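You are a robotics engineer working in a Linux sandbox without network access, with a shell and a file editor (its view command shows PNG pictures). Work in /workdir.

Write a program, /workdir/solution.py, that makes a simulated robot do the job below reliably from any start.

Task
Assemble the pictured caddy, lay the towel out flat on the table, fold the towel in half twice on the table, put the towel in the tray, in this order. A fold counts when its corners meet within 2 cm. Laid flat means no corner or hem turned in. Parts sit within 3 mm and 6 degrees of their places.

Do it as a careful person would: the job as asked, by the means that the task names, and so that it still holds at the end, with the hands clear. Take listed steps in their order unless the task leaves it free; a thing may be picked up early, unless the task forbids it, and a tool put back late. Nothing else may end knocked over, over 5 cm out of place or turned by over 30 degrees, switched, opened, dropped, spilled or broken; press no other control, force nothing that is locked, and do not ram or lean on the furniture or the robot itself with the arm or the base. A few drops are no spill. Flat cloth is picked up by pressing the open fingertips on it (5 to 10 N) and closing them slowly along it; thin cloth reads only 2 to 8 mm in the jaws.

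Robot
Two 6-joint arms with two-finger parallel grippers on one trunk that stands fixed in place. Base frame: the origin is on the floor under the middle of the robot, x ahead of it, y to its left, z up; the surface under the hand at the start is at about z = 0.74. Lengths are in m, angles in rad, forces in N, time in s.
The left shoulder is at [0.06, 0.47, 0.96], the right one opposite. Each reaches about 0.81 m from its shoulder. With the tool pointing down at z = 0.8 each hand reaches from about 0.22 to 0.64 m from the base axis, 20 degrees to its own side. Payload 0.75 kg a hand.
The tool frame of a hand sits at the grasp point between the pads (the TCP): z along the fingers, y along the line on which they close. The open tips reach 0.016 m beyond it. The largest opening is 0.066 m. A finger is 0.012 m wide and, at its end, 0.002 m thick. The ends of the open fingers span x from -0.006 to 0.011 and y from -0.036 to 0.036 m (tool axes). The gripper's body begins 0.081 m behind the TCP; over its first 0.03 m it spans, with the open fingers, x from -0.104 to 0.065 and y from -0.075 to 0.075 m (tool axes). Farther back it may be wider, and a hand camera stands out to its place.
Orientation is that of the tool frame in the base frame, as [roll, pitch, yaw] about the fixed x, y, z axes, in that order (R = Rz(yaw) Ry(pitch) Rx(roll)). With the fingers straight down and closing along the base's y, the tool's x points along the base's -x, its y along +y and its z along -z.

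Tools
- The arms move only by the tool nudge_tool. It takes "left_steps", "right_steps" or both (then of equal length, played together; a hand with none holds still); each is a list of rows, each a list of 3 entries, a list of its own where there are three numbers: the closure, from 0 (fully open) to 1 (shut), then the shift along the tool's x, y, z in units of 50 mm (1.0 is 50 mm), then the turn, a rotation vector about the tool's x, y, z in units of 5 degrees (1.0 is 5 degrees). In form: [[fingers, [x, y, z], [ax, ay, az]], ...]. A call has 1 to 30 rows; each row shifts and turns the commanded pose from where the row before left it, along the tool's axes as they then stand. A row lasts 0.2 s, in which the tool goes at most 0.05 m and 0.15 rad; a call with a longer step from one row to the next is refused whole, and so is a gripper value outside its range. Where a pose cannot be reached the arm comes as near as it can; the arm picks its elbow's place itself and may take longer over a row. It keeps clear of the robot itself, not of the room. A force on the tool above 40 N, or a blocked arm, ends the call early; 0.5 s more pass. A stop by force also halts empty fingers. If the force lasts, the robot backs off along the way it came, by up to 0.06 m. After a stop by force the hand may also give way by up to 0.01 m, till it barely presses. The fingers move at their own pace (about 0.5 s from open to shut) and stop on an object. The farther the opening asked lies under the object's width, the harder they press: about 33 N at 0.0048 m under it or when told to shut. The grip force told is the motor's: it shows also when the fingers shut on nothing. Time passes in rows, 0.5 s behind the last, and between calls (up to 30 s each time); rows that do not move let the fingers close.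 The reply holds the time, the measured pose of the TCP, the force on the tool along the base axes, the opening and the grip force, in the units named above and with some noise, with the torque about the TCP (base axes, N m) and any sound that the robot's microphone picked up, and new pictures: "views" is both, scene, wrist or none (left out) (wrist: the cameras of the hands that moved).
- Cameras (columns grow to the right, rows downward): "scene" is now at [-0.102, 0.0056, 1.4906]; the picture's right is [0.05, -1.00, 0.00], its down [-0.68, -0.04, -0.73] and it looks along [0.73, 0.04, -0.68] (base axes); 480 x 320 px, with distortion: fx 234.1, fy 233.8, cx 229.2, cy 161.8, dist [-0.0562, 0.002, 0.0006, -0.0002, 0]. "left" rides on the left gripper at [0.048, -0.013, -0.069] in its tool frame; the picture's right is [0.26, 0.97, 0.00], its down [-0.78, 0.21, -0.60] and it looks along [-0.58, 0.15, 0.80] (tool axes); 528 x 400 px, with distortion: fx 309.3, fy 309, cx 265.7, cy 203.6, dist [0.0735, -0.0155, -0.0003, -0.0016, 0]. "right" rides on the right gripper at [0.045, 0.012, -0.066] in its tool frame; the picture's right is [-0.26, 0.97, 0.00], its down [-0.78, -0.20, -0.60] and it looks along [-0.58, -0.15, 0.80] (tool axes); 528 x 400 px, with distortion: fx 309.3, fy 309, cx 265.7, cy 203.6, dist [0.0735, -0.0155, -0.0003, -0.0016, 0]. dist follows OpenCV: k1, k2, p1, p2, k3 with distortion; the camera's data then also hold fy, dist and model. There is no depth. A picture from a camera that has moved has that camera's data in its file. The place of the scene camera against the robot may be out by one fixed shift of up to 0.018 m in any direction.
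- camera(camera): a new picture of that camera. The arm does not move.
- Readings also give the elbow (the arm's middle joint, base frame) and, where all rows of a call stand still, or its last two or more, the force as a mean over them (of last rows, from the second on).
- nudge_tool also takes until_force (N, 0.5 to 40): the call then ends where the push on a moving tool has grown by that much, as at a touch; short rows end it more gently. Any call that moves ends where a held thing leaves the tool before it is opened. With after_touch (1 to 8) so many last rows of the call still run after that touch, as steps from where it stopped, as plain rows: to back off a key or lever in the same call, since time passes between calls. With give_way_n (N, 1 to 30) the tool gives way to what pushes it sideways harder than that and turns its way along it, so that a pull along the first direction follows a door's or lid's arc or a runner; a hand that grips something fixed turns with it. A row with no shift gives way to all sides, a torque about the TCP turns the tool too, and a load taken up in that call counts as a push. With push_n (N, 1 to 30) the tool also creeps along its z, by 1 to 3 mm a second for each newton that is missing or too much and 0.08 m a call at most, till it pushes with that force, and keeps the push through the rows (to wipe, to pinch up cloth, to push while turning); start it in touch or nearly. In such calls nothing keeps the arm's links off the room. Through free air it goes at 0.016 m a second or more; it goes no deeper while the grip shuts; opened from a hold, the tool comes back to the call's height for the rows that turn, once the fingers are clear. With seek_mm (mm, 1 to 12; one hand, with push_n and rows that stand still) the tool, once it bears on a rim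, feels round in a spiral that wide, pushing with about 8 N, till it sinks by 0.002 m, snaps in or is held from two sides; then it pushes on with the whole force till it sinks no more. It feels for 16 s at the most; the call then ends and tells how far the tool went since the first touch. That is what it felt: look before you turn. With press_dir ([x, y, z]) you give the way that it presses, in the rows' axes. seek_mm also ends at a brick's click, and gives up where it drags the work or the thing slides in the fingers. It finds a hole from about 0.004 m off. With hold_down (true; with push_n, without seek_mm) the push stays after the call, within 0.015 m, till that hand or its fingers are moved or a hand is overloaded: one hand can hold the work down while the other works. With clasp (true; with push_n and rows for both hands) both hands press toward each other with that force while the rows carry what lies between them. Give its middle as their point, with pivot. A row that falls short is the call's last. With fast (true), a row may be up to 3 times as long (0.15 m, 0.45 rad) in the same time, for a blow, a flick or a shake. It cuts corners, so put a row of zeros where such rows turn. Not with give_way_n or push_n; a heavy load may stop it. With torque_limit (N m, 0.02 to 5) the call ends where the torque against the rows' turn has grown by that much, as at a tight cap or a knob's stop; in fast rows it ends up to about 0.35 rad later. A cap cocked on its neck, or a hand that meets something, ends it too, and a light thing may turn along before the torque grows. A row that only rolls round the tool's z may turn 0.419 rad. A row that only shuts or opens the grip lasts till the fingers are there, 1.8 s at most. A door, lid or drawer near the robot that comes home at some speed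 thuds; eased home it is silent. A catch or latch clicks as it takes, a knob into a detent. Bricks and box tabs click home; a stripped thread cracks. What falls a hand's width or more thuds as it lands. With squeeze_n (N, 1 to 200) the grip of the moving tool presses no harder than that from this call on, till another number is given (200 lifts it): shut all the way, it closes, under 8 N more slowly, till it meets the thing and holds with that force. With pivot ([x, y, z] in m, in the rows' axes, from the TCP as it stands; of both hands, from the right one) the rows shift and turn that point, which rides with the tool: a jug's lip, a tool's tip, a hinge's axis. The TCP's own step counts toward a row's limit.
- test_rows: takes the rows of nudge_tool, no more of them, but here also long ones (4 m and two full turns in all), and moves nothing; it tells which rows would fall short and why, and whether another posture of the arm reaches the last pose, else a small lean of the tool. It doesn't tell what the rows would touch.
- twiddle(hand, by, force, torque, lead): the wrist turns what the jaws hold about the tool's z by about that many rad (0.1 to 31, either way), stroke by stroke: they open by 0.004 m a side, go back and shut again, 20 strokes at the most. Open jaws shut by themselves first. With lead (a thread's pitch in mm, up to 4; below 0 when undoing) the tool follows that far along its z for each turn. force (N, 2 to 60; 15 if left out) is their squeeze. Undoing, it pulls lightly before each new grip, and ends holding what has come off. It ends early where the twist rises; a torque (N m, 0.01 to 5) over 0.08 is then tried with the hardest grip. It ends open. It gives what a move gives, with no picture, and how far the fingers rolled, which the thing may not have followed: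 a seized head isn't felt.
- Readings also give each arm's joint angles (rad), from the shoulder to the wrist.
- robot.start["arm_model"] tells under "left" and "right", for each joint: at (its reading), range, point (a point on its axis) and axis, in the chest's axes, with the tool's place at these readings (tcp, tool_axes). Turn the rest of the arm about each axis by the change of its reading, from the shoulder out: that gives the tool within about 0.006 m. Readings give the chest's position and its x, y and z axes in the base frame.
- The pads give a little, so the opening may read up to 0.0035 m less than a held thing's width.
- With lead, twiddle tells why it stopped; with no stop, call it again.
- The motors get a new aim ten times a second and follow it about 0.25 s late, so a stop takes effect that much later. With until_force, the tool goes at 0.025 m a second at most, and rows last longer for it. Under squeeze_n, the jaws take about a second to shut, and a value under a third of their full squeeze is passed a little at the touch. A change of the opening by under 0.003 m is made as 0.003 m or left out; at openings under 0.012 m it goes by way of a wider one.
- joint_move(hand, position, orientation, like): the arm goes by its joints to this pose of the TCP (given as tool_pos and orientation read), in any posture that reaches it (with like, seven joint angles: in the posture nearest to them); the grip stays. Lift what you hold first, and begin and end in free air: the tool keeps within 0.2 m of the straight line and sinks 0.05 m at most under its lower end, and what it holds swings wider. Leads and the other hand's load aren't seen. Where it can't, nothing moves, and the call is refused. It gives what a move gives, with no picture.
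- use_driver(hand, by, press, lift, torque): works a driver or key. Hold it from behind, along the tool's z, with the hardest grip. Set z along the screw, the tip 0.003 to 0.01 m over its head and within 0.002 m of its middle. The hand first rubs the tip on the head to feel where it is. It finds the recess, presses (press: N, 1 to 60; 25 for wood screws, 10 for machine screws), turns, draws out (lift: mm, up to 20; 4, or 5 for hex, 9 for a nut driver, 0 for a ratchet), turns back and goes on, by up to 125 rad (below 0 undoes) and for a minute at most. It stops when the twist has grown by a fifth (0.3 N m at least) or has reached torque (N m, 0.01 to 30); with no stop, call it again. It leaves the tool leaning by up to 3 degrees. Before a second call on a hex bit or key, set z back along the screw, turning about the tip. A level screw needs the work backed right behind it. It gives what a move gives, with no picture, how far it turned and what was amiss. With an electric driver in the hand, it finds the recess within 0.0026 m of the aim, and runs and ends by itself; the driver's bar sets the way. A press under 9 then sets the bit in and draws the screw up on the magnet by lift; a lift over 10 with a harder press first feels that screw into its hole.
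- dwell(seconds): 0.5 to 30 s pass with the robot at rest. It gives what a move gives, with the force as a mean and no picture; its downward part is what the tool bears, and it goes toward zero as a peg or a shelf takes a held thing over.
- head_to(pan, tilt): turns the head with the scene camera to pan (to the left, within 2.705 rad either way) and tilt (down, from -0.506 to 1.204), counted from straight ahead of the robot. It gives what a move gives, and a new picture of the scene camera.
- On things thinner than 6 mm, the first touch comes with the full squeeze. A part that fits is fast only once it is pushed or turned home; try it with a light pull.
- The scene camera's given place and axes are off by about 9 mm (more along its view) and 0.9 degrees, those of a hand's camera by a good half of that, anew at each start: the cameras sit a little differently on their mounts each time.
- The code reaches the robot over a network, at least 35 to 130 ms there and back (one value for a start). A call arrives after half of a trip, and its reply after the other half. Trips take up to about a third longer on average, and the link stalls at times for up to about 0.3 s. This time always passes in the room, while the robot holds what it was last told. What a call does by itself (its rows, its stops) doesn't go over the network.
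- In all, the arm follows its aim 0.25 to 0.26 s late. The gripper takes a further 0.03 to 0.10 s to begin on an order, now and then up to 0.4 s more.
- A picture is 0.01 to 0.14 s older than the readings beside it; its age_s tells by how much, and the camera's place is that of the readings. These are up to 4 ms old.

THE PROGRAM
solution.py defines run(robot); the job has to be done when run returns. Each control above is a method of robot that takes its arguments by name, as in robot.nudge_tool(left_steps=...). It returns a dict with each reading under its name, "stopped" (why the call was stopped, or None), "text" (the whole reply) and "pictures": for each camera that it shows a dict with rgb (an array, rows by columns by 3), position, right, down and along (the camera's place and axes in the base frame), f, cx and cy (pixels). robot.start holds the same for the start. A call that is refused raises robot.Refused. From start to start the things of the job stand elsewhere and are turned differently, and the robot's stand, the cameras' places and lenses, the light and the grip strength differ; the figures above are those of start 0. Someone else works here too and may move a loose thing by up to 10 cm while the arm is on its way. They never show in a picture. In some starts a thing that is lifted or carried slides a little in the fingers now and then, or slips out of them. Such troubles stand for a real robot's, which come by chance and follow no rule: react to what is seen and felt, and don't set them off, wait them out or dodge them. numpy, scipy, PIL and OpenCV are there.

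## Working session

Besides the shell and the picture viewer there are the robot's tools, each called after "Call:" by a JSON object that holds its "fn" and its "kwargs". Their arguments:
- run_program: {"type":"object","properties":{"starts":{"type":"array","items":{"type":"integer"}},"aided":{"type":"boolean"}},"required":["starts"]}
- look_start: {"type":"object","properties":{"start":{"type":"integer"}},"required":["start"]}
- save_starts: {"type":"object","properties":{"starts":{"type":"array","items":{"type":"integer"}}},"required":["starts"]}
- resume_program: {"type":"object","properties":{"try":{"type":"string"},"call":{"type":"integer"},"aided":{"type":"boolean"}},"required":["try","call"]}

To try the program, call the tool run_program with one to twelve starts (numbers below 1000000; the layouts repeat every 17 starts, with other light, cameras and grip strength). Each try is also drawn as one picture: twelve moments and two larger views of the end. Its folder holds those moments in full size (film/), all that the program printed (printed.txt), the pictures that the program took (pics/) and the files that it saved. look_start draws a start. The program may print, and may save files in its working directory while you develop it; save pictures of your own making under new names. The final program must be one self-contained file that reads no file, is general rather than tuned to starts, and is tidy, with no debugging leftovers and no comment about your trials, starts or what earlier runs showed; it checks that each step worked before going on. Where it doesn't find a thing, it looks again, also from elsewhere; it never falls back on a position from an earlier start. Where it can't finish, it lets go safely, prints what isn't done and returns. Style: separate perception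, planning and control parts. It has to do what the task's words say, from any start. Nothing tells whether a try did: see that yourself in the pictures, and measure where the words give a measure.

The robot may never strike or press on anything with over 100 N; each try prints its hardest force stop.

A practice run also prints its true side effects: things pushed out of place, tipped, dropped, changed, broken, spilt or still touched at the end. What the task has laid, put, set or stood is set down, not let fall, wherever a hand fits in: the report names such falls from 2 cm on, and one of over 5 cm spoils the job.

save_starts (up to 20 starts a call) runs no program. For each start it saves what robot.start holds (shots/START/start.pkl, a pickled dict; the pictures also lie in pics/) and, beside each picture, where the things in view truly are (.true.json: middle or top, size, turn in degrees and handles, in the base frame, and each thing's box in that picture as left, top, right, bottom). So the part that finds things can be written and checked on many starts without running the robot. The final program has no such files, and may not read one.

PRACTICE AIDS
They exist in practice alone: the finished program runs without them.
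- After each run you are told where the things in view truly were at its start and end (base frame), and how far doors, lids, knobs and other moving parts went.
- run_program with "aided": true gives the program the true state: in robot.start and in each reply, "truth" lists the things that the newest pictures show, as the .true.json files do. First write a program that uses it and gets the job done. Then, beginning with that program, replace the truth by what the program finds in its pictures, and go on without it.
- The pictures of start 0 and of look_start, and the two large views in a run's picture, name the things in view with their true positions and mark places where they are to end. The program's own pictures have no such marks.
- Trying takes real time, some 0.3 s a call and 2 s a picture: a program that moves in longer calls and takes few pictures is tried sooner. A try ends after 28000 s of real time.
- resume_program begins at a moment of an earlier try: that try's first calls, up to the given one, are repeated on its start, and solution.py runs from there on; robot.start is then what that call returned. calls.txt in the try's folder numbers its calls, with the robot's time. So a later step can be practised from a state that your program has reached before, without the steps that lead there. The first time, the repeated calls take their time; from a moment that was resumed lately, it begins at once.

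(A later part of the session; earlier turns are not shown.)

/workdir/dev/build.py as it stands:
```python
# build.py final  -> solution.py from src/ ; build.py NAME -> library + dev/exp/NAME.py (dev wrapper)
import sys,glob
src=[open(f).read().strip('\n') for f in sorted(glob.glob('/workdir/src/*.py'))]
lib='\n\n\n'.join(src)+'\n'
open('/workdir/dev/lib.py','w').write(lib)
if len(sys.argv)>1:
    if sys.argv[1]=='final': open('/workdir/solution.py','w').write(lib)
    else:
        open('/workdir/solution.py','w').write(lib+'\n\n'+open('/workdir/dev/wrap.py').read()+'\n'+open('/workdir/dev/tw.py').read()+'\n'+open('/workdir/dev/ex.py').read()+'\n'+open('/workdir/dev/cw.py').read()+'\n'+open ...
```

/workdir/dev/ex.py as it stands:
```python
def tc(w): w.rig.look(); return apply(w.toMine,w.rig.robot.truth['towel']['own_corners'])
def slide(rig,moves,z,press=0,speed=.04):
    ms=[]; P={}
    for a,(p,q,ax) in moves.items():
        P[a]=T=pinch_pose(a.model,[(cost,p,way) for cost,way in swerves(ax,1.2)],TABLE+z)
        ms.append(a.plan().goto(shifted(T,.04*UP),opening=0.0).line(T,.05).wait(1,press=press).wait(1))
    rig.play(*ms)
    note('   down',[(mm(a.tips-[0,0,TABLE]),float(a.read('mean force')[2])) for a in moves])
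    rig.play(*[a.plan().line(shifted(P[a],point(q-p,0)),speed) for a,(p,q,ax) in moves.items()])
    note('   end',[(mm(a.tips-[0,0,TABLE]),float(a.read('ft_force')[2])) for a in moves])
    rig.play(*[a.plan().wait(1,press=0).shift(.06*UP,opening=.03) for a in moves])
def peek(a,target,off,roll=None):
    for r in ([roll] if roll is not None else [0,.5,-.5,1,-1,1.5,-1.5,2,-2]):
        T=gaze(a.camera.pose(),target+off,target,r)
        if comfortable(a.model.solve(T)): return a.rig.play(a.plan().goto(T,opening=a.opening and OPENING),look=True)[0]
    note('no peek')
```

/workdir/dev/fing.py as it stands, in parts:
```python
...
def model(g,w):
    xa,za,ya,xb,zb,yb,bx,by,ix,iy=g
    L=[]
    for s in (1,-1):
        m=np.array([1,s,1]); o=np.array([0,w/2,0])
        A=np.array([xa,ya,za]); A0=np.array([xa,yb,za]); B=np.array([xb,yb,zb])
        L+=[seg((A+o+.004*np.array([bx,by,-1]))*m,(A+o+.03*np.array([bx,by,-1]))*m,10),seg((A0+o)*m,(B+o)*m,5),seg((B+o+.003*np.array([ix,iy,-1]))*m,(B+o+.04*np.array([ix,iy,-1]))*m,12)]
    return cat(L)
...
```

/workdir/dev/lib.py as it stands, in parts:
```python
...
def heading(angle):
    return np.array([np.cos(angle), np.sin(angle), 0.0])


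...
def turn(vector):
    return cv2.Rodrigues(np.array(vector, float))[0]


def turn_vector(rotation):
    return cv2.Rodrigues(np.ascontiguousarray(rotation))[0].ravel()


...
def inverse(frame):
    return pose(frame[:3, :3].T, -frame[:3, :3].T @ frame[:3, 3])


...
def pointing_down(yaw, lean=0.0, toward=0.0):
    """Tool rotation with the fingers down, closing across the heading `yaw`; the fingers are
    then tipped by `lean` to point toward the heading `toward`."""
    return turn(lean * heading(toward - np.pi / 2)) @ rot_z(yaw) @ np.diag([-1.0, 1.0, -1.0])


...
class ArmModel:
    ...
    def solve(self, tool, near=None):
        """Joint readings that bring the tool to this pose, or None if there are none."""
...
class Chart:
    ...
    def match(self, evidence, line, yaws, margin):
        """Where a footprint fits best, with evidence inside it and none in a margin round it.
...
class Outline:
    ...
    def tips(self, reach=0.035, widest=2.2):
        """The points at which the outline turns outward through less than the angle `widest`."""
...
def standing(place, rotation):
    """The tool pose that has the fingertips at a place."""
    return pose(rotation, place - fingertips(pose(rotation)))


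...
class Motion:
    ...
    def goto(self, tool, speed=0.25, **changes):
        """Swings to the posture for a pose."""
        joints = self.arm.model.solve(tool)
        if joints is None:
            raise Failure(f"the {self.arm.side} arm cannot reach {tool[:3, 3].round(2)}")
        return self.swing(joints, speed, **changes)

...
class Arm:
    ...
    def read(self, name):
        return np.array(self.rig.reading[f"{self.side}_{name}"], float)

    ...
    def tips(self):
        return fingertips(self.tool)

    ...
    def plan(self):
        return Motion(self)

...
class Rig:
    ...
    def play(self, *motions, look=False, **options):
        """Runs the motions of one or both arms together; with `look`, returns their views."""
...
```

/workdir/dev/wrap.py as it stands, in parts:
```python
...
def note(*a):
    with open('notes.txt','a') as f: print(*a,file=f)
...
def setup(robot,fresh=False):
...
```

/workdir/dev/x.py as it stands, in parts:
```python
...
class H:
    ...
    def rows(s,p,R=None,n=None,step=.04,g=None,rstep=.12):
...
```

View /workdir/view/a.png

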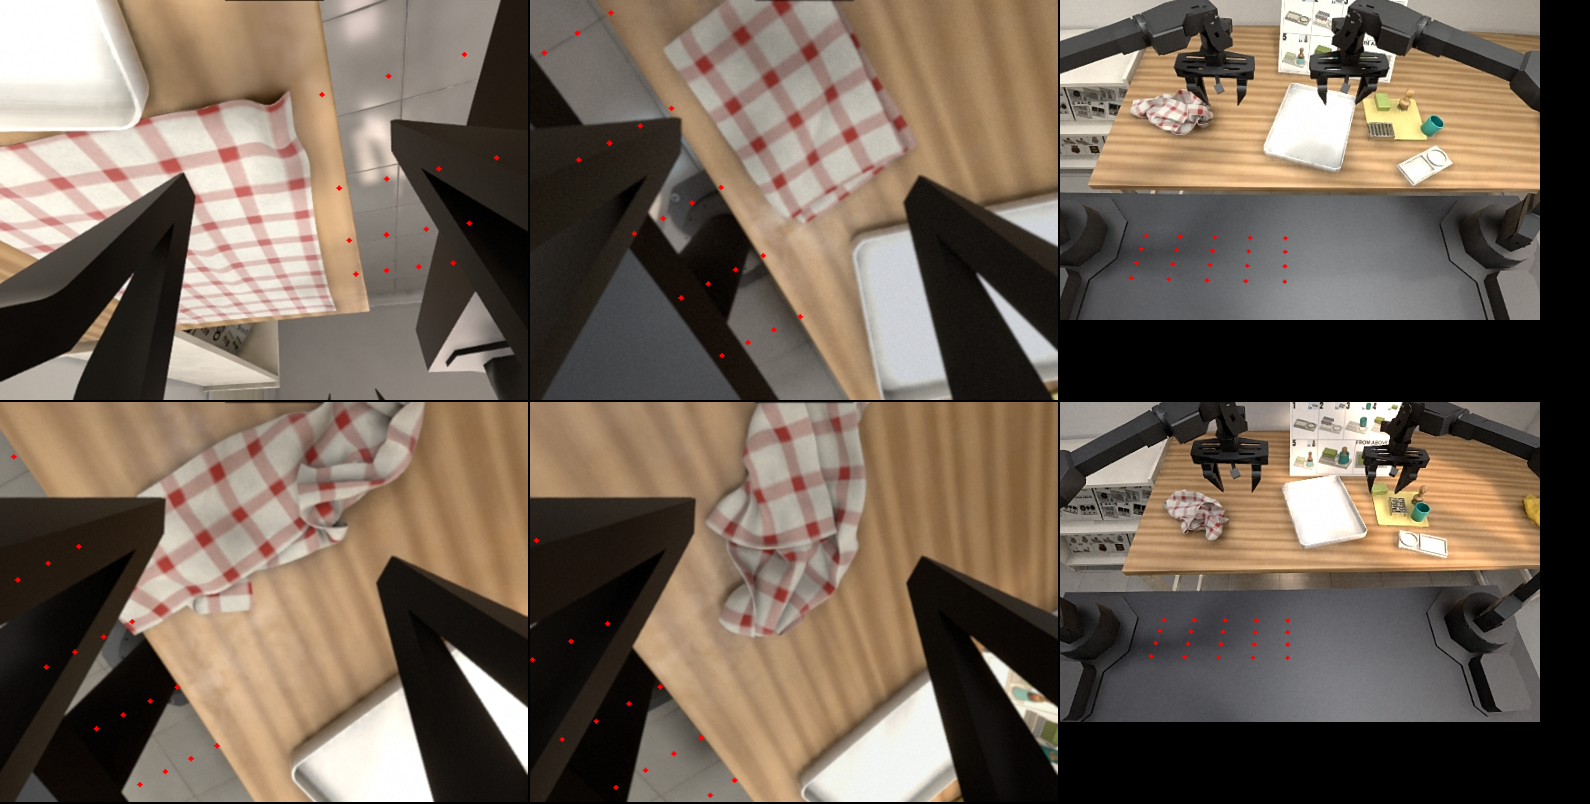

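```bash
cd /workdir; cat > dev/exp/x1.py <<'E'
import re
def probe(rig,arm,R,y,z):
    def cmd(x):
        T=standing(np.array([x,y,z]),R); return T
    cur=arm.command; rows=[]
    xs=np.arange(.33,.18,-.01)
    for x in xs:
        T=cmd(x); st=inverse(cur)@T; rows.append([0.,(st[:3,3]/.05).tolist(),(turn_vector(st[:3,:3])/np.radians(5)).tolist()]); cur=T
    try: t=rig.robot.test_rows(**{arm.side+'_steps':rows})['text']
    except Exception as e: t='REF '+str(e)
    ok=[x for x in xs if (j:=arm.model.solve(cmd(x))) is not None]
    return t,round(min(ok),2) if ok else None
@guarded
def run(robot):
    rig,w=setup(robot)
    for arm,y,fac in ((rig.left,.3,-1),(rig.right,0.,1)):
        rig.play(arm.plan().goto(standing(np.array([.34,y,.82]),pointing_down(fac*np.pi/2))))
    for arm,ys,facs in ((rig.left,(.15,.25,.36,.42,.47),(-1,)),(rig.right,(-.03,.08),(1,))):
        for y in ys:
            for fac in facs:
                for tilt in (0,.4,.8):
                    for lean in ((-.5,0,.5) if arm is rig.left else (0,.5)):
                        yaw=fac*np.pi/2; R=turn(-tilt*heading(np.pi/2))@pointing_down(yaw,lean,yaw)
                        t,m=probe(rig,arm,R,y,.74)
                        note(arm.side,y,'tilt',tilt,'lean',lean,'mine',m,'|',t[:330].replace('\n',' '))
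E
python3 dev/build.py x1
```

```text
(no output)
```

Call:
{"fn": "run_program", "kwargs": {"starts": [3], "aided": true}}

```text
start 3: the program ran to its end; ended at 24 s after 63 calls; force stops 0; side effects: none; picture: runs/055_start3/film.png
truly, at the start (base frame, m): sink caddy middle [0.319, -0.424, 0.751], turned -62.0 degrees; soap grid middle [0.44, -0.306, 0.758], turned 89.0 degrees; brush cup middle [0.454, -0.474, 0.77], turned -71.0 degrees; olive soap middle [0.566, -0.333, 0.76], turned -179.0 degrees; pot brush middle [0.552, -0.405, 0.79], turned 113.0 degrees; towel middle [0.513, 0.357, 0.765], its own corners [[0.578, 0.318, 0.742], [0.455, 0.25, 0.769], [0.497, 0.309, 0.809], [0.583, 0.545, 0.741]], 24% lying open; table top [0.645, -0.31, 0.74], turned 90.0 degrees; towel tray top [0.469, -0.088, 0.744], turned -106.0 degrees; tray middle [0.469, -0.088, 0.754], turned -106.0 degrees; yellow soap board middle [0.505, -0.365, 0.744], turned -90.0 degrees
truly, at the end (base frame, m): sink caddy middle [0.319, -0.424, 0.751], turned -62.0 degrees; soap grid middle [0.44, -0.306, 0.758], turned 89.0 degrees; olive soap middle [0.566, -0.333, 0.76], turned -179.0 degrees; pot brush middle [0.552, -0.405, 0.79], turned 113.0 degrees; towel middle [0.513, 0.357, 0.765], its own corners [[0.578, 0.318, 0.742], [0.455, 0.25, 0.769], [0.497, 0.309, 0.809], [0.583, 0.545, 0.741]], 24% lying open; table top [0.645, -0.31, 0.74], turned 90.0 degrees; towel tray top [0.469, -0.088, 0.744], turned -106.0 degrees; tray middle [0.469, -0.088, 0.754], turned -106.0 degrees; yellow soap board middle [0.505, -0.365, 0.744], turned -90.0 degrees
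```

```bash
cd /workdir; cat runs/055_start3/notes.txt | cut -c1-300
```

```text
left 0.15 tilt 0 lean -0.5 mine 0.18 | left hand would fall short: row 1, 2, 3, 4, 5, 6, 7, 8, 9, 10, 11, 12, 13, 14, 15, 16 (row 1: the arm would meet the other arm; short by 0.063 m and 0.192 rad; no clear posture reaches the last pose from here)
left 0.15 tilt 0 lean 0 mine 0.18 | left hand would fall short: row 9, 10, 11, 12, 13, 14, 15, 16 (row 9: the arm would meet the robot's body; short by 0.004 m and 0.0 rad; no clear posture reaches the last pose from here)
left 0.15 tilt 0 lean 0.5 mine 0.18 | left hand would fall short: row 9, 10, 11, 12, 13, 14, 15, 16 (row 9: the arm would meet the robot's body; short by 0.004 m and 0.0 rad; no clear posture reaches the last pose from here)
left 0.15 tilt 0.4 lean -0.5 mine 0.18 | left hand would fall short: row 6, 7, 8, 9, 10, 11, 12, 13, 14, 15, 16 (row 6: the arm would meet the robot's body; short by 0.009 m and 0.0 rad; no clear posture reaches the last pose from here)
left 0.15 tilt 0.4 lean 0 mine 0.18 | left hand would fall short: row 6, 7, 8, 9, 10, 11, 12, 13, 14, 15, 16 (row 6: the arm would meet the robot's body; short by 0.011 m and 0.0 rad; no clear posture reaches the last pose from here)
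left 0.15 tilt 0.4 lean 0.5 mine 0.18 | left hand would fall short: row 1, 2, 3, 4, 5, 6, 7, 8, 9, 10, 11, 12, 13, 14, 15, 16 (row 1: the arm can't take that pose from this posture; short by 0.041 m and 0.157 rad; no clear posture reaches the last pose from here)
left 0.15 tilt 0.8 lean -0.5 mine 0.18 | left hand would fall short: row 2, 3, 4, 5, 6, 7, 8, 9, 10, 11, 12, 13, 14, 15, 16 (row 2: the arm would meet the robot's body; short by 0.004 m and 0.0 rad; no clear posture reaches the last pose from here)
left 0.15 tilt 0.8 lean 0 mine 0.18 | left hand would fall short: row 2, 3, 4, 5, 6, 7, 8, 9, 10, 11, 12, 13, 14, 15, 16 (row 2: the arm would meet the robot's body; short by 0.011 m and 0.017 rad; no clear posture reaches the last pose from here)
left 0.15 tilt 0.8 lean 0.5 mine 0.18 | left hand would fall short: row 1, 2, 3, 4, 5, 6, 7, 8, 9, 10, 11, 12, 13, 14, 15, 16 (row 1: the arm can't take that pose from this posture; short by 0.089 m and 0.506 rad; no clear posture reaches the last pose from here)
left 0.25 tilt 0 lean -0.5 mine 0.18 | left hand would fall short: row 9, 10, 11, 12, 13, 14, 15, 16 (row 9: the arm would meet the robot's body; short by 0.004 m and 0.0 rad; no clear posture reaches the last pose from here)
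left 0.25 tilt 0 lean 0 mine 0.18 | left hand would fall short: row 9, 10, 11, 12, 13, 14, 15, 16 (row 9: the arm would meet the robot's body; short by 0.004 m and 0.0 rad; no clear posture reaches the last pose from here)
left 0.25 tilt 0 lean 0.5 mine 0.19 | left hand would fall short: row 9, 10, 11, 12, 13, 14, 15, 16 (row 9: the arm would meet the robot's body; short by 0.004 m and 0.0 rad; no clear posture reaches the last pose from here)
left 0.25 tilt 0.4 lean -0.5 mine 0.18 | left hand would fall short: row 6, 7, 8, 9, 10, 11, 12, 13, 14, 15, 16 (row 6: the arm would meet the robot's body; short by 0.009 m and 0.0 rad; no clear posture reaches the last pose from here)
left 0.25 tilt 0.4 lean 0 mine 0.18 | left hand would fall short: row 6, 7, 8, 9, 10, 11, 12, 13, 14, 15, 16 (row 6: the arm would meet the robot's body; short by 0.012 m and 0.0 rad; no clear posture reaches the last pose from here)
left 0.25 tilt 0.4 lean 0.5 mine 0.18 | left hand would fall short: row 1, 2, 3, 4, 5, 6, 7, 8, 9, 10, 11, 12, 13, 14, 15, 16 (row 1: the arm can't take that pose from this posture; short by 0.035 m and 0.227 rad; no clear posture reaches the last pose from here)
left 0.25 tilt 0.8 lean -0.5 mine 0.18 | left hand would fall short: row 2, 3, 4, 5, 6, 7, 8, 9, 10, 11, 12, 13, 14, 15, 16 (row 2: the arm would meet the robot's body; short by 0.005 m and 0.0 rad; no clear posture reaches the last pose from here)
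left 0.25 tilt 0.8 lean 0 mine 0.18 | left hand would fall short: row 2, 3, 4, 5, 6, 7, 8, 9, 10, 11, 12, 13, 14, 15, 16 (row 2: the arm would meet the robot's body; short by 0.01 m and 0.0 rad; no clear posture reaches the last pose from here)
left 0.25 tilt 0.8 lean 0.5 mine 0.18 | left hand would fall short: row 4, 5, 6, 7, 8, 9, 10, 11, 12, 13, 14, 15, 16 (row 4: the arm would meet the robot's body; short by 0.009 m and 0.0 rad; no clear posture reaches the last pose from here)
left 0.36 tilt 0 lean -0.5 mine 0.18 | left hand would fall short: row 9, 10, 11, 12, 13, 14, 15, 16 (row 9: the arm would meet the robot's body; short by 0.004 m and 0.0 rad; no clear posture reaches the last pose from here)
left 0.36 tilt 0 lean 0 mine 0.18 | left hand would fall short: row 9, 10, 11, 12, 13, 14, 15, 16 (row 9: the arm would meet the robot's body; short by 0.004 m and 0.0 rad; no clear posture reaches the last pose from here)
left 0.36 tilt 0 lean 0.5 mine 0.18 | left hand would fall short: row 9, 10, 11, 12, 13, 14, 15, 16 (row 9: the arm would meet the robot's body; short by 0.004 m and 0.0 rad; no clear posture reaches the last pose from here)
left 0.36 tilt 0.4 lean -0.5 mine 0.18 | left hand would fall short: row 6, 7, 8, 9, 10, 11, 12, 13, 14, 15, 16 (row 6: the arm would meet the robot's body; short by 0.009 m and 0.0 rad; no clear posture reaches the last pose from here)
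left 0.36 tilt 0.4 lean 0 mine 0.18 | left hand would fall short: row 6, 7, 8, 9, 10, 11, 12, 13, 14, 15, 16 (row 6: the arm would meet the robot's body; short by 0.012 m and 0.0 rad; no clear posture reaches the last pose from here)
left 0.36 tilt 0.4 lean 0.5 mine 0.25 | left hand would fall short: row 1, 2, 3, 4, 5, 6, 7, 8, 9, 10, 11, 12, 13, 14, 15, 16 (row 1: joint 6 at its end (1 is at the shoulder); short by 0.029 m and 0.157 rad; no clear posture reaches the last pose from here)
left 0.36 tilt 0.8 lean -0.5 mine 0.18 | left hand would fall short: row 2, 3, 4, 5, 6, 7, 8, 9, 10, 11, 12, 13, 14, 15, 16 (row 2: the arm would meet the robot's body; short by 0.004 m and 0.0 rad; no clear posture reaches the last pose from here)
left 0.36 tilt 0.8 lean 0 mine 0.18 | left hand would fall short: row 2, 3, 4, 5, 6, 7, 8, 9, 10, 11, 12, 13, 14, 15, 16 (row 2: the arm would meet the robot's body; short by 0.009 m and 0.0 rad; no clear posture reaches the last pose from here)
left 0.36 tilt 0.8 lean 0.5 mine 0.29 | left hand would fall short: row 1, 2, 3, 4, 5, 6, 7, 8, 9, 10, 11, 12, 13, 14, 15, 16 (row 1: the arm can't take that pose from this posture; short by 0.066 m and 0.524 rad; no clear posture reaches the last pose from here)
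left 0.42 tilt 0 lean -0.5 mine 0.18 | left hand would fall short: row 9, 10, 11, 12, 13, 14, 15, 16 (row 9: the arm would meet the robot's body; short by 0.004 m and 0.0 rad; no clear posture reaches the last pose from here)
left 0.42 tilt 0 lean 0 mine 0.18 | left hand would fall short: row 9, 10, 11, 12, 13, 14, 15, 16 (row 9: the arm would meet the robot's body; short by 0.004 m and 0.0 rad; no clear posture reaches the last pose from here)
left 0.42 tilt 0 lean 0.5 mine 0.23 | left hand would fall short: row 9, 10, 11, 12, 13, 14, 15, 16 (row 9: the arm would meet the robot's body; short by 0.004 m and 0.0 rad; no clear posture reaches the last pose from here)
left 0.42 tilt 0.4 lean -0.5 mine 0.18 | left hand would fall short: row 6, 7, 8, 9, 10, 11, 12, 13, 14, 15, 16 (row 6: the arm would meet the robot's body; short by 0.009 m and 0.0 rad; no clear posture reaches the last pose from here)
left 0.42 tilt 0.4 lean 0 mine 0.26 | left hand would fall short: row 1, 6, 7, 8, 9, 10, 11, 12, 13, 14, 15, 16 (row 1: the arm can't take that pose from this posture; short by 0.025 m and 0.07 rad; no clear posture reaches the last pose from here)
left 0.42 tilt 0.4 lean 0.5 mine 0.24 | left hand would fall short: row 1, 2, 3, 4, 5, 6, 7, 8, 9, 10, 11, 12, 13, 14, 15, 16 (row 1: joint 6 at its end (1 is at the shoulder); short by 0.042 m and 0.157 rad; no clear posture reaches the last pose from here)
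left 0.42 tilt 0.8 lean -0.5 mine 0.18 | left hand would fall short: row 3, 4, 5, 6, 7, 8, 9, 10, 11, 12, 13, 14, 15, 16 (row 3: the arm would meet the robot's body; short by 0.013 m and 0.0 rad; no clear posture reaches the last pose from here)
left 0.42 tilt 0.8 lean 0 mine 0.3 | left hand would fall short: row 1, 2, 3, 4, 5, 6, 7, 8, 9, 10, 11, 12, 13, 14, 15, 16 (row 1: the arm would meet the robot's body; short by 0.003 m and 0.017 rad; no clear posture reaches the last pose from here)
left 0.42 tilt 0.8 lean 0.5 mine 0.27 | left hand would fall short: row 1, 2, 3, 4, 5, 6, 7, 8, 9, 10, 11, 12, 13, 14, 15, 16 (row 1: the arm can't take that pose from this posture; short by 0.1 m and 0.559 rad; no clear posture reaches the last pose from here)
left 0.47 tilt 0 lean -0.5 mine 0.18 | left hand would fall short: row 9, 10, 11, 12, 13, 14, 15, 16 (row 9: the arm would meet the robot's body; short by 0.004 m and 0.0 rad; no clear posture reaches the last pose from here)
left 0.47 tilt 0 lean 0 mine 0.19 | left hand would fall short: row 9, 10, 11, 12, 13, 14, 15, 16 (row 9: the arm would meet the robot's body; short by 0.004 m and 0.0 rad; no clear posture reaches the last pose from here)
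left 0.47 tilt 0 lean 0.5 mine 0.21 | left hand would fall short: row 9, 10, 11, 12, 13, 14, 15, 16 (row 9: the arm would meet the robot's body; short by 0.004 m and 0.0 rad; no clear posture reaches the last pose from here)
left 0.47 tilt 0.4 lean -0.5 mine 0.18 | left hand would fall short: row 6, 7, 8, 9, 10, 11, 12, 13, 14, 15, 16 (row 6: the arm would meet the robot's body; short by 0.009 m and 0.0 rad; no clear posture reaches the last pose from here)
left 0.47 tilt 0.4 lean 0 mine None | left hand would fall short: row 1, 2, 3, 4, 5, 6, 7, 8, 9, 10, 11, 12, 13, 14, 15, 16 (row 1: the arm can't take that pose from this posture; short by 0.044 m and 0.087 rad; no clear posture reaches the last pose from here)
left 0.47 tilt 0.4 lean 0.5 mine 0.19 | left hand would fall short: row 1, 2, 3, 4, 5, 6, 7, 8, 9, 10, 11, 12, 13, 14, 15, 16 (row 1: joint 6 at its end (1 is at the shoulder); short by 0.052 m and 0.157 rad; no clear posture reaches the last pose from here)
left 0.47 tilt 0.8 lean -0.5 mine 0.18 | left hand would fall short: row 3, 4, 5, 6, 7, 8, 9, 10, 11, 12, 13, 14, 15, 16 (row 3: the arm would meet the robot's body; short by 0.01 m and 0.0 rad; no clear posture reaches the last pose from here)
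left 0.47 tilt 0.8 lean 0 mine None | left hand would fall short: row 1, 2, 3, 4, 5, 6, 7, 8, 9, 10, 11, 12, 13, 14, 15, 16 (row 1: the arm can't take that pose from this posture; short by 0.095 m and 0.384 rad; no clear posture reaches the last pose from here)
left 0.47 tilt 0.8 lean 0.5 mine 0.18 | left hand would fall short: row 1, 2, 3, 4, 5, 6, 7, 8, 9, 10, 11, 12, 13, 14, 15, 16 (row 1: joint 6 at its end (1 is at the shoulder); short by 0.106 m and 0.489 rad; no clear posture reaches the last pose from here)
right -0.03 tilt 0 lean 0 mine 0.18 | right hand would fall short: row 9, 10, 11, 12, 13, 14, 15, 16 (row 9: the arm would meet the robot's body; short by 0.004 m and 0.0 rad; no clear posture reaches the last pose from here)
right -0.03 tilt 0 lean 0.5 mine 0.18 | right hand would fall short: row 9, 10, 11, 12, 13, 14, 15, 16 (row 9: the arm would meet the robot's body; short by 0.004 m and 0.0 rad; no clear posture reaches the last pose from here)
right -0.03 tilt 0.4 lean 0 mine 0.18 | right hand would fall short: row 6, 7, 8, 9, 10, 11, 12, 13, 14, 15, 16 (row 6: the arm would meet the robot's body; short by 0.011 m and 0.0 rad; no clear posture reaches the last pose from here)
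right -0.03 tilt 0.4 lean 0.5 mine 0.18 | right hand would fall short: row 1, 2, 3, 6, 7, 8, 9, 10, 11, 12, 13, 14, 15, 16 (row 1: the arm can't take that pose from this posture; short by 0.009 m and 0.052 rad; no clear posture reaches the last pose from here)
right -0.03 tilt 0.8 lean 0 mine 0.18 | right hand would fall short: row 2, 3, 4, 5, 6, 7, 8, 9, 10, 11, 12, 13, 14, 15, 16 (row 2: the arm would meet the robot's body; short by 0.009 m and 0.0 rad; no clear posture reaches the last pose from here)
right -0.03 tilt 0.8 lean 0.5 mine 0.18 | right hand would fall short: row 3, 4, 5, 6, 7, 8, 9, 10, 11, 12, 13, 14, 15, 16 (row 3: the arm would meet the robot's body; short by 0.011 m and 0.0 rad; no clear posture reaches the last pose from here)
right 0.08 tilt 0 lean 0 mine 0.18 | right hand would fall short: row 1, 2, 3, 4, 9, 10, 11, 12, 13, 14, 15, 16 (row 1: joint 2 at its end (1 is at the shoulder); short by 0.028 m and 0.017 rad; no clear posture reaches the last pose from here)
right 0.08 tilt 0 lean 0.5 mine 0.18 | right hand would fall short: row 9, 10, 11, 12, 13, 14, 15, 16 (row 9: the arm would meet the robot's body; short by 0.004 m and 0.0 rad; no clear posture reaches the last pose from here)
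right 0.08 tilt 0.4 lean 0 mine 0.18 | right hand would fall short: row 6, 7, 8, 9, 10, 11, 12, 13, 14, 15, 16 (row 6: the arm would meet the robot's body; short by 0.011 m and 0.0 rad; no clear posture reaches the last pose from here)
right 0.08 tilt 0.4 lean 0.5 mine 0.18 | right hand would fall short: row 6, 7, 8, 9, 10, 11, 12, 13, 14, 15, 16 (row 6: the arm would meet the robot's body; short by 0.01 m and 0.0 rad; no clear posture reaches the last pose from here)
right 0.08 tilt 0.8 lean 0 mine 0.18 | right hand would fall short: row 2, 3, 4, 5, 6, 7, 8, 9, 10, 11, 12, 13, 14, 15, 16 (row 2: the arm would meet the robot's body; short by 0.005 m and 0.0 rad; no clear posture reaches the last pose from here)
right 0.08 tilt 0.8 lean 0.5 mine 0.18 | right hand would fall short: row 3, 4, 5, 6, 7, 8, 9, 10, 11, 12, 13, 14, 15, 16 (row 3: the arm would meet the robot's body; short by 0.011 m and 0.0 rad; no clear posture reaches the last pose from here)
wall 66 cpu 1
```

```bash
cd /workdir; for r in 046 047 048 050 051 053 054; do for f in runs/${r}_start*/notes.txt; do grep -HE 'pinch # [0-9]+ [lr] \[(32|40), -[0-9]+\]' $f | sed 's#runs/##;s#/notes.txt##' ; done; done | cut -c1-190 | tail -70; grep -E 'DONE|left_out' runs/054_start3/notes.txt | cut -c1-200
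```

```text
051_start0:  pinch # 221 l [32, -6] at [290, 223] ax 171 lean 6 w 0.0026 c 1 [15, -136, 3] []
051_start0:  pinch # 222 r [32, -6] at [315, 103] ax -171 lean 32 w 0.0024 c 1 [-11, -18, 3] [[-5, -27, 8]]
051_start0:  pinch # 275 l [40, -6] at [304, 225] ax 3 lean 9 w 0.004 c 1 [153, -63, 7] []
051_start0:  pinch # 276 r [40, -6] at [314, 24] ax 12 lean 15 w 0.0043 c 2 [2, -12, -3] [[3, -19, 12], [-1, -16, -7]]
051_start10:  pinch # 278 l [32, -6] at [349, 150] ax 176 lean 6 w 0.0021 c 2 [-7, -110, -5] []
051_start10:  pinch # 279 r [32, -6] at [343, 36] ax -167 lean 32 w 0.0021 c 2 [1, 2, 0] [[-6, -2, 1]]
051_start16:  pinch # 340 l [32, -6] at [324, 172] ax 176 lean 6 w 0.0027 c 1 [7, -141, 2] []
051_start16:  pinch # 341 r [32, -6] at [334, 44] ax -176 lean 32 w 0.002 c 1 [-1, -13, 13] [[-1, -13, 17]]
051_start2:  pinch # 321 l [32, -6] at [295, 215] ax 167 lean 6 w 0.0027 c 2 [7, -137, -2] []
051_start2:  pinch # 322 r [32, -6] at [304, 86] ax -175 lean 32 w 0.0027 c 2 [2, -11, -1] [[0, -16, 19]]
051_start2:  pinch # 360 l [40, -6] at [306, 231] ax 2 lean 9 w 0.0027 c 2 [-7, -206, 22] []
051_start2:  pinch # 361 r [40, -6] at [311, 30] ax 11 lean 9 w 0.003 c 3 [2, -10, -1] [[-2, -23, -5], [-13, -19, -10], [-5, -4, 25]]
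051_start2:  pinch # 371 l [40, -6] at [319, 228] ax -5 lean 9 w 0.0033 c 3 [-20, -200, -2] []
051_start2:  pinch # 372 r [40, -6] at [305, 28] ax 12 lean 9 w 0.0024 c 3 [1, -6, 1] [[-2, -21, -9], [-11, -15, -12], [-8, -6, 31]]
051_start2:  pinch # 383 l [40, -6] at [326, 225] ax -10 lean 10 w 0.003 c 2 [-45, -195, 25] []
051_start2:  pinch # 384 r [40, -6] at [296, 28] ax 16 lean 9 w 0.0018 c 3 [-9, -9, -10] [[4, -20, -6], [-3, -14, -10], [-9, -3, 28]]
051_start26:  pinch # 165 l [32, -6] at [286, 202] ax 173 lean 6 w 0.0027 c 1 [19, -147, 0] []
051_start26:  pinch # 166 r [32, -6] at [308, 73] ax -170 lean 32 w 0.0024 c 0 [6, -20, -4] [[1, -21, 10]]
051_start26:  pinch # 209 l [40, -6] at [307, 279] ax 2 lean 10 w 0.0038 c 0 [-3, -209, 19] []
051_start26:  pinch # 210 r [40, -6] at [313, 77] ax 10 lean 17 w 0.0038 c 2 [-1, -9, 3] [[-2, -4, 19], [2, -19, 8], [-14, -10, -12]]
051_start6:  pinch # 448 l [32, -6] at [269, 177] ax -119 lean 10 w 0.0027 c 3 [48, -118, 10] []
051_start6:  pinch # 449 r [32, -6] at [324, 71] ax -154 lean 32 w 0.0021 c 2 [7, -16, 4] [[2, -10, 15]]
051_start8:  pinch # 203 l [32, -6] at [304, 198] ax 177 lean 8 w 0.0024 c 0 [-2, -144, -12] []
051_start8:  pinch # 204 r [32, -6] at [317, 60] ax -174 lean 29 w 0.0017 c 1 [-2, -4, 12] [[-13, -1, -9]]
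054_start10:  pinch # 154 l [32, -6] at [335, 182] ax 179 lean 6 w 0.0021 c 1 [3, -133, -1] []
054_start10:  pinch # 155 r [32, -6] at [336, 56] ax 179 lean 32 w 0.0021 c 1 [0, -3, 4] [[-1, -19, 18]]
054_start10:  pinch # 189 l [40, -6] at [354, 258] ax 4 lean 9 w 0.0035 c 1 [12, -195, -8] []
054_start10:  pinch # 190 r [40, -6] at [366, 64] ax 4 lean 12 w 0.0018 c 1 [0, 14, 6] [[0, -12, 16], [-5, -15, -1], [-1, -11, 13]]
054_start10:  pinch # 202 r [40, -6] at [357, 69] ax 9 lean 14 w 0.0018 c 1 [-1, 10, 8] [[0, -13, 17], [-6, -20, -2], [1, -15, 13]]
054_start10:  pinch # 213 r [40, -6] at [352, 70] ax 8 lean 19 w 0.0021 c 1 [0, 7, 4] [[-4, -12, 21], [-9, -26, -5], [-10, -23, -1]]
054_start26:  pinch # 258 l [32, -6] at [301, 227] ax -179 lean 6 w 0.0022 c 2 [-5, -147, 6] []
054_start26:  pinch # 259 r [32, -6] at [303, 101] ax -179 lean 32 w 0.0027 c 2 [-5, -21, 12] [[-6, -28, 8]]
054_start3:  pinch # 116 l [32, -6] at [310, 247] ax 180 lean 6 w 0.0024 c 1 [-6, -146, 10] []
054_start3:  pinch # 117 r [32, -6] at [310, 113] ax 180 lean 31 w 0.0021 c 0 [-9, -11, -8] [[-1, -6, 16]]
054_start3:  pinch # 132 r [32, -6] at [310, 128] ax 178 lean 32 w 0.0021 c 0 [-1, -12, 12] [[-6, -13, 33]]
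054_start3:  pinch # 170 l [40, -6] at [308, 335] ax 5 lean 12 w 0.0032 c 0 [18, -194, 10] []
054_start3:  pinch # 171 r [40, -6] at [326, 136] ax 5 lean 24 w 0.0014 c 1 [-3, -14, -7] [[-1, 6, 17], [-9, -13, -8], [-10, -14, -10]]
054_start3:  pinch # 186 l [40, -6] at [303, 338] ax 7 lean 12 w 0.0024 c 0 [19, -211, 14] []
054_start3:  pinch # 187 r [40, -6] at [326, 139] ax 7 lean 24 w 0.0028 c 1 [-5, -17, -5] [[-2, -10, 21], [-9, -15, -8], [-7, -17, -9]]
054_start3:  pinch # 202 l [40, -6] at [301, 337] ax 4 lean 17 w 0.0024 c 0 [21, -198, 4] []
054_start3:  pinch # 203 r [40, -6] at [314, 141] ax 4 lean 24 w 0.0028 c 0 [1, -1, 8] [[7, -26, 2], [3, -16, 3], [-13, -18, -11]]
054_start8:  pinch # 156 l [32, -6] at [305, 206] ax -177 lean 8 w 0.0027 c 0 [-13, -94, 26] []
054_start8:  pinch # 157 r [32, -6] at [311, 83] ax -177 lean 32 w 0.0014 c 1 [0, -12, 8] [[-11, 35, 30]]
054_start8:  pinch # 172 r [32, -6] at [312, 80] ax -177 lean 32 w 0.0017 c 1 [-2, -14, 16] [[27, 35, 32]]
054_start8:  pinch # 186 r [32, -6] at [310, 77] ax -178 lean 32 w 0.0014 c 1 [-1, -6, 12] [[-15, 36, 28]]
054_start8:  pinch # 206 l [32, -6] at [311, 203] ax 178 lean 6 w 0.0024 c 0 [18, -99, 32] []
054_start8:  pinch # 207 r [32, -6] at [309, 80] ax 178 lean 32 w 0.0017 c 1 [-3, -8, 19] [[22, 30, 35]]
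054_start8:  pinch # 222 r [32, -6] at [307, 75] ax 158 lean 32 w 0.0017 c 1 [-8, -10, 13] [[-19, 46, 21]]
054_start8:  pinch # 236 r [32, -6] at [308, 82] ax 177 lean 32 w 0.0017 c 1 [-3, -14, 20] [[-25, 37, 19]]
DONE fold_sheet # 92 t 223 {'10': [25, 28], '32': [7, 17]} 0.51
DONE turn_strip # 107 t 291 {'10': [25, 27], '32': [3, 3]} 0.44
  left_out # 118 False
  left_out # 119 True
  left_out # 133 False
DONE fold_strip # 144 t 357 {'10': [19, 20], '20': [13, 14], '21': [9, 9], '30': [12, 15], '31': [8, 8], '32': [1, 1]} 0.26
DONE turn_packet # 158 t 401 {'10': [26, 26], '20': [19, 20], '21': [8, 8], '30': [20, 21], '31': [6, 6], '32': [2, 2]} 0.26
```

```bash
cd /workdir; cat > dev/t102.py <<'E'
# each single-layer side pinch: corner height before, offset after the pinch, and what became of it after release
import re,glob,sys,ast
import numpy as np
for f in sorted(sum([glob.glob(f'/workdir/runs/{r}_start*/notes.txt') for r in sys.argv[1:]],[])):
    L=open(f).read().split('\n'); last=None; cur={}; tips=None
    for i,l in enumerate(L):
        m=re.match(r'survey # (\d+) t \d+ (\[\[.*\]\])',l)
        if m:
            c=np.array(ast.literal_eval(m[2]))
            if tips is not None and len(cur)==2:
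                kind='fold' if any('far #' in x for x in L[i-8:i]) else 'fling'
                for s,(n,b,w,k,d,z0,lean,ins) in cur.items():
                    t=tips['lr'.index(s)]; e=c[k]-t; o=c[{0:1,1:0,2:3,3:2}[k]]
                    if b[0] in(30,38): print(f.split('/')[3][:3],f.split('start')[1].split('/')[0].rjust(2),n.rjust(4),kind.ljust(5),s,b[0],'lean',lean.rjust(2),'c',k,'z0',str(z0).rjust(2),'in',str(ins).rjust(3),'w',w,'held',str(d).ljust(15),'out',int(e[0]*(1 if kind=='fold' else -1)),'z',c[k][2],('ERR %s'%(c[k]-o) if kind=='fold' else ''))
            last=c; cur={}; tips=None
        m=re.match(r'  pinch # (\d+) (\w) (\[.*?\]) at (\[.*?\]) ax \S+ lean (\d+) w (\S+) c (\d) (\[.*?\])',l)
        if m and last is not None: k=int(m[7]); cur[m[2]]=(m[1],eval(m[3]),m[6],k,eval(m[8]),last[k][2],m[5],eval(m[4])[0]-last[k][0])
        m=re.match(r'   tips (.*)',l)
        if m: tips=np.array(eval(m[1]))
E
python3 dev/t102.py 051 054 | sort -k4,4 -s | cut -c1-130
```

```text
051  0  158 fling l 30 lean 10 c 3 z0 13 in   4 w 0.0016 held [-3, 3, 17]     out 9 z 13 
051  0  159 fling r 30 lean  5 c 0 z0  7 in   5 w 0.0018 held [0, -12, -1]    out 8 z 5 
051  1   67 fling l 30 lean  7 c 3 z0 11 in   3 w 0.002 held [-3, 8, 10]     out 8 z 11 
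051  1   68 fling r 30 lean 12 c 0 z0  1 in   3 w 0.0016 held [2, -8, -5]     out 8 z 5 
051  1  120 fling l 38 lean  3 c 2 z0  1 in   1 w 0.002 held [-1, 13, 5]     out 18 z 4 
051  1  111 fling r 30 lean  7 c 1 z0  1 in   6 w 0.0016 held [1, -5, 2]      out 9 z 8 
051  1  142 fling l 30 lean  7 c 2 z0  4 in  11 w 0.002 held [-1, 8, 20]     out 17 z 4 
051  1  143 fling r 30 lean 10 c 1 z0  8 in   7 w 0.0016 held [0, -5, 14]     out 14 z 8 
051  1  178 fling l 30 lean 12 c 3 z0 14 in   3 w 0.0016 held [-1, 6, 20]     out 10 z 14 
051  1  179 fling r 30 lean  5 c 0 z0  1 in   6 w 0.002 held [2, -10, -2]    out 7 z 1 
051  1  331 fling l 30 lean 12 c 3 z0 10 in   6 w 0.002 held [-1, 10, 12]    out 6 z 18 
051  1  332 fling r 30 lean  5 c 0 z0  1 in   4 w 0.0016 held [1, -7, 0]      out 7 z 3 
051  1  351 fling l 30 lean  7 c 3 z0 18 in   4 w 0.0016 held [-1, 8, 19]     out 9 z 12 
051  1  352 fling r 30 lean 12 c 0 z0  3 in   7 w 0.002 held [1, -8, 3]      out 34 z 1 
051  1  400 fling l 30 lean 12 c 2 z0  6 in   7 w 0.002 held [-2, 12, 3]     out 7 z 5 
051  1  401 fling r 30 lean  7 c 1 z0  1 in  -8 w 0.002 held [1, -5, -3]     out 18 z 1 
051  1  438 fling l 30 lean 10 c 3 z0 16 in   2 w 0.0016 held [-2, 8, 19]     out 12 z 13 
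051  1  439 fling r 30 lean  5 c 0 z0  1 in   5 w 0.002 held [1, -12, 3]     out 31 z 1 
051 10  200 fling l 38 lean  7 c 1 z0  1 in  11 w 0.0018 held [-1, -1, -1]    out 27 z 1 
051 10  201 fling r 38 lean  3 c 2 z0 11 in   8 w 0.0018 held [1, -6, 8]      out 29 z 13 
051 10  369 fling l 38 lean  3 c 3 z0 11 in   4 w 0.0014 held [-2, 7, 12]     out 11 z 8 
051 10  370 fling r 38 lean  3 c 0 z0  1 in  10 w 0.0018 held [-1, -16, 18]   out 28 z 5 
051 10  388 fling l 38 lean  3 c 3 z0  8 in  15 w 0.0018 held [1, 16, 21]     out 14 z 9 
051 10  389 fling r 38 lean  4 c 0 z0  5 in  11 w 0.0014 held [0, -9, 15]     out 30 z 4 
051 15  111 fling l 38 lean  4 c 1 z0  6 in  11 w 0.0022 held [-2, 2, 18]     out 34 z 17 
051 15  112 fling r 38 lean  3 c 2 z0  7 in   9 w 0.0014 held [0, -8, 15]     out 33 z 12 
051 15  132 fling l 38 lean  7 c 1 z0 17 in  10 w 0.0016 held [-1, 4, 19]     out 29 z 13 
051 15  133 fling r 38 lean  3 c 2 z0 12 in  12 w 0.002 held [-1, -10, 16]   out 13 z 7 
051 15  300 fling l 38 lean  4 c 1 z0  1 in  -2 w 0.0018 held [-1, 5, -2]     out 28 z 1 
051 15  301 fling r 38 lean  3 c 2 z0  6 in   9 w 0.002 held [0, -9, 16]     out 12 z 10 
051 15  321 fling l 38 lean  7 c 1 z0  1 in  11 w 0.0018 held [0, 3, -3]      out 26 z 1 
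051 15  322 fling r 38 lean  3 c 2 z0 10 in  11 w 0.0018 held [0, -14, 13]    out 34 z 10 
051 15  442 fling l 38 lean  4 c 1 z0  1 in   7 w 0.0018 held [-3, 7, 16]     out 33 z 1 
051 15  443 fling r 38 lean  3 c 2 z0 13 in  10 w 0.0016 held [-1, -7, 15]    out 13 z 9 
051 15  463 fling l 38 lean  7 c 1 z0  1 in  14 w 0.002 held [0, 4, -2]      out 30 z 1 
051 15  464 fling r 38 lean  3 c 2 z0  9 in   9 w 0.002 held [0, -10, 14]    out 8 z 12 
051 16  113 fling l 30 lean  5 c 2 z0  1 in   9 w 0.0018 held [-2, 11, -6]    out 7 z 1 
051 16  114 fling r 30 lean  5 c 1 z0  1 in  -3 w 0.0015 held [-2, -15, 18]   out 35 z 1 
051 16  131 fling l 30 lean  5 c 2 z0  1 in   6 w 0.002 held [0, 17, -2]     out 7 z 1 
051 16  132 fling r 30 lean  5 c 1 z0  1 in   9 w 0.002 held [-1, 2, 3]      out 22 z 1 
051 16  166 fling l 30 lean  5 c 3 z0 17 in   9 w 0.0015 held [-3, 15, 17]    out 12 z 13 
051 16  167 fling r 30 lean  5 c 0 z0  1 in   4 w 0.0022 held [0, -15, 2]     out 34 z 1 
051 16  187 fling l 30 lean  5 c 3 z0 13 in   6 w 0.0017 held [-3, 9, 15]     out 9 z 13 
051 16  188 fling r 30 lean  5 c 0 z0  1 in   9 w 0.0022 held [-1, -6, 1]     out 28 z 1 
051 16  274 fling l 30 lean  5 c 3 z0 13 in   5 w 0.0017 held [-2, 12, 15]    out 13 z 12 
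051 16  275 fling r 30 lean  5 c 0 z0  9 in   8 w 0.0018 held [-2, -8, 17]    out 34 z 3 
051  2  259 fling l 38 lean  3 c 0 z0  3 in   1 w 0.0021 held [-5, 42, 15]    out 15 z 4 
051  2  260 fling r 38 lean  7 c 3 z0  1 in   6 w 0.0018 held [1, 4, 3]       out 26 z 1 
051 22   94 fling l 38 lean  3 c 2 z0  1 in   6 w 0.0024 held [-3, 19, -1]    out 38 z 1 
051 22   95 fling r 38 lean  3 c 1 z0  1 in -17 w 0.0027 held [4, -4, -9]     out -1 z 1 
051 26   90 fling l 38 lean 15 c 2 z0  1 in  15 w 0.0022 held [-1, 3, 10]     out 16 z 4 
051 26   91 fling r 38 lean  7 c 1 z0 16 in  15 w 0.0019 held [-1, 2, 29]     out 50 z 13 
051 26  109 fling l 38 lean 15 c 2 z0  4 in  13 w 0.0019 held [-1, 5, 14]     out 22 z 2 
051 26  110 fling r 38 lean  3 c 1 z0 13 in  15 w 0.0019 held [-2, -2, 23]    out 36 z 17 
051  3  267 fling l 38 lean  3 c 1 z0 14 in   9 w 0.0018 held [-1, 7, 24]     out -6 z 38 
051  3  268 fling r 38 lean 20 c 2 z0  5 in   8 w 0.0059 held [-2, -9, 6]     out -55 z 23 
051  4   68 fling l 30 lean  7 c 3 z0  1 in  10 w 0.0023 held [-1, 0, 13]     out 28 z 1 
051  4   69 fling r 30 lean 12 c 0 z0 10 in   8 w 0.0016 held [-2, -6, 17]    out 21 z 6 
051  4  122 fling l 30 lean 15 c 3 z0  3 in  10 w 0.0023 held [-1, -6, 12]    out 32 z 1 
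051  4  123 fling r 30 lean 12 c 0 z0  1 in  -1 w 0.0023 held [2, -18, 2]     out 39 z 3 
051  6   60 fling l 38 lean 12 c 2 z0  1 in  12 w 0.0021 held [-1, 13, 6]     out 13 z 1 
051  6   61 fling r 38 lean  3 c 1 z0  1 in  10 w 0.0024 held [-1, 1, 0]      out 35 z 1 
051  6   82 fling l 38 lean  9 c 2 z0  1 in  13 w 0.0024 held [-1, 18, 16]    out 29 z 8 
051  6   83 fling r 38 lean  3 c 1 z0  1 in  14 w 0.0021 held [-2, 1, 1]      out 31 z 1 
051  6  283 fling l 38 lean  9 c 0 z0  1 in  12 w 0.0024 held [-2, 3, 7]      out 27 z 12 
051  6  284 fling r 38 lean  3 c 3 z0  1 in  -4 w 0.0024 held [-2, 1, 0]      out 27 z 1 
051  6  318 fling l 38 lean  7 c 1 z0 16 in  15 w 0.0021 held [-1, -17, 22]   out 22 z 20 
051  6  319 fling r 38 lean  3 c 2 z0  2 in  12 w 0.0021 held [-2, -10, 2]    out 4 z 1 
051  6  339 fling l 38 lean  9 c 1 z0 20 in  10 w 0.0018 held [2, -23, 24]    out 25 z 23 
051  6  340 fling r 38 lean  3 c 2 z0  1 in  11 w 0.0018 held [0, -13, 16]    out 14 z 1 
051  6  376 fling l 38 lean  9 c 0 z0  3 in  11 w 0.0015 held [-1, 8, 11]     out 7 z 3 
051  6  377 fling r 38 lean  3 c 3 z0  1 in  -4 w 0.0024 held [-1, 7, 0]      out 31 z 1 
051  8  140 fling l 30 lean 15 c 2 z0  1 in   7 w 0.002 held [-2, 3, -13]    out 23 z 1 
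051  8  141 fling r 30 lean  5 c 1 z0  1 in   7 w 0.0017 held [-1, -3, 2]     out 17 z 1 
054  0  200 fling l 38 lean  3 c 1 z0  1 in   0 w 0.0021 held [-2, 10, 20]    out 16 z 3 
054  0  190 fling r 38 lean  3 c 2 z0  4 in  11 w 0.0019 held [-9, -17, -8]   out 10 z 13 
054 10   60 fling l 38 lean  3 c 3 z0  6 in  17 w 0.0018 held [-3, 11, 27]    out 24 z 13 
054 10   61 fling r 38 lean 20 c 0 z0  1 in   4 w 0.0018 held [2, -17, 17]    out 58 z 8 
054 10   84 fling l 38 lean  3 c 3 z0 13 in  16 w 0.0018 held [1, 12, 31]     out 15 z 13 
054 10   85 fling r 38 lean 12 c 0 z0  8 in  24 w 0.0024 held [-8, -13, 14]   out 40 z 25 
051  0  181 fold  l 30 lean 10 c 3 z0 13 in   3 w 0.0016 held [-1, 14, 19]    out 14 z 4 ERR [-10  -2   3]
051  0  182 fold  r 30 lean  5 c 0 z0  5 in   6 w 0.0014 held [0, -15, -1]    out 21 z 11 ERR [ 15   8 -10]
051  1  198 fold  l 30 lean  7 c 3 z0 14 in   4 w 0.002 held [0, 11, 21]     out 17 z 3 ERR [-5 -1  2]
051  1  199 fold  r 30 lean 10 c 0 z0  1 in   5 w 0.002 held [2, -8, 1]      out 15 z 3 ERR [-2 12  2]
051 10  219 fold  l 38 lean  3 c 1 z0  1 in  15 w 0.0018 held [-2, 2, 1]      out 19 z 14 ERR [ -8 -18  13]
051 10  220 fold  r 38 lean  4 c 2 z0 13 in   9 w 0.0018 held [-1, -12, 17]   out 20 z 12 ERR [ 5 -8  2]
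051 16  292 fold  l 30 lean  5 c 3 z0 12 in   6 w 0.0015 held [-1, 11, 15]    out 14 z 3 ERR [-16  -2  -2]
051 16  293 fold  r 30 lean  5 c 0 z0  3 in   8 w 0.0015 held [-1, -3, 13]    out 12 z 14 ERR [-1 -6  2]
051  2  280 fold  l 38 lean 12 c 0 z0  4 in  14 w 0.0015 held [-2, 13, 16]    out 13 z 11 ERR [-14   4   5]
051  2  281 fold  r 38 lean  3 c 3 z0  1 in   6 w 0.0018 held [1, 0, 1]       out 19 z 13 ERR [-2 20 12]
051 26  127 fold  l 38 lean 15 c 2 z0  2 in  14 w 0.0019 held [-1, 15, 16]    out 20 z 11 ERR [-5  4 10]
051 26  128 fold  r 38 lean  3 c 1 z0 17 in  13 w 0.0016 held [0, 0, 22]      out 37 z 11 ERR [ 0  1 10]
051  6  104 fold  l 38 lean  9 c 2 z0  8 in  14 w 0.0027 held [-2, 23, 12]    out 23 z 16 ERR [-3  5 15]
051  6  105 fold  r 38 lean  3 c 1 z0  1 in  11 w 0.0018 held [-1, 3, 3]      out 23 z 13 ERR [ 5 32 12]
051  6  395 fold  l 38 lean  9 c 0 z0  3 in  10 w 0.0024 held [-1, 5, 8]      out 17 z 12 ERR [-12   4  11]
051  6  396 fold  r 38 lean  3 c 3 z0  1 in   7 w 0.0021 held [-1, 16, 9]     out 28 z 13 ERR [-17  13  12]
051  8  161 fold  l 30 lean 12 c 2 z0  1 in  18 w 0.002 held [-2, 16, 5]     out 16 z 17 ERR [ 3 -1 16]
051  8  162 fold  r 30 lean  5 c 1 z0  1 in   0 w 0.002 held [-1, -2, 1]     out 14 z 11 ERR [ 3 29  9]
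054 10  109 fold  l 30 lean  5 c 3 z0 13 in   9 w 0.0018 held [2, 19, 21]     out 16 z 1 ERR [ 5 -8  0]
054 10  110 fold  r 30 lean 10 c 0 z0 25 in  15 w 0.0024 held [-6, -10, 13]   out 46 z 21 ERR [ 7 31 16]Traceback (most recent call last):
  File "/workdir/dev/t102.py", line 13, in <module>
    t=tips['lr'.index(s)]; e=c[k]-t; o=c[{0:1,1:0,2:3,3:2}[k]]
      ~~~~^^^^^^^^^^^^^^^
IndexError: index 1 is out of bounds for axis 0 with size 1
```

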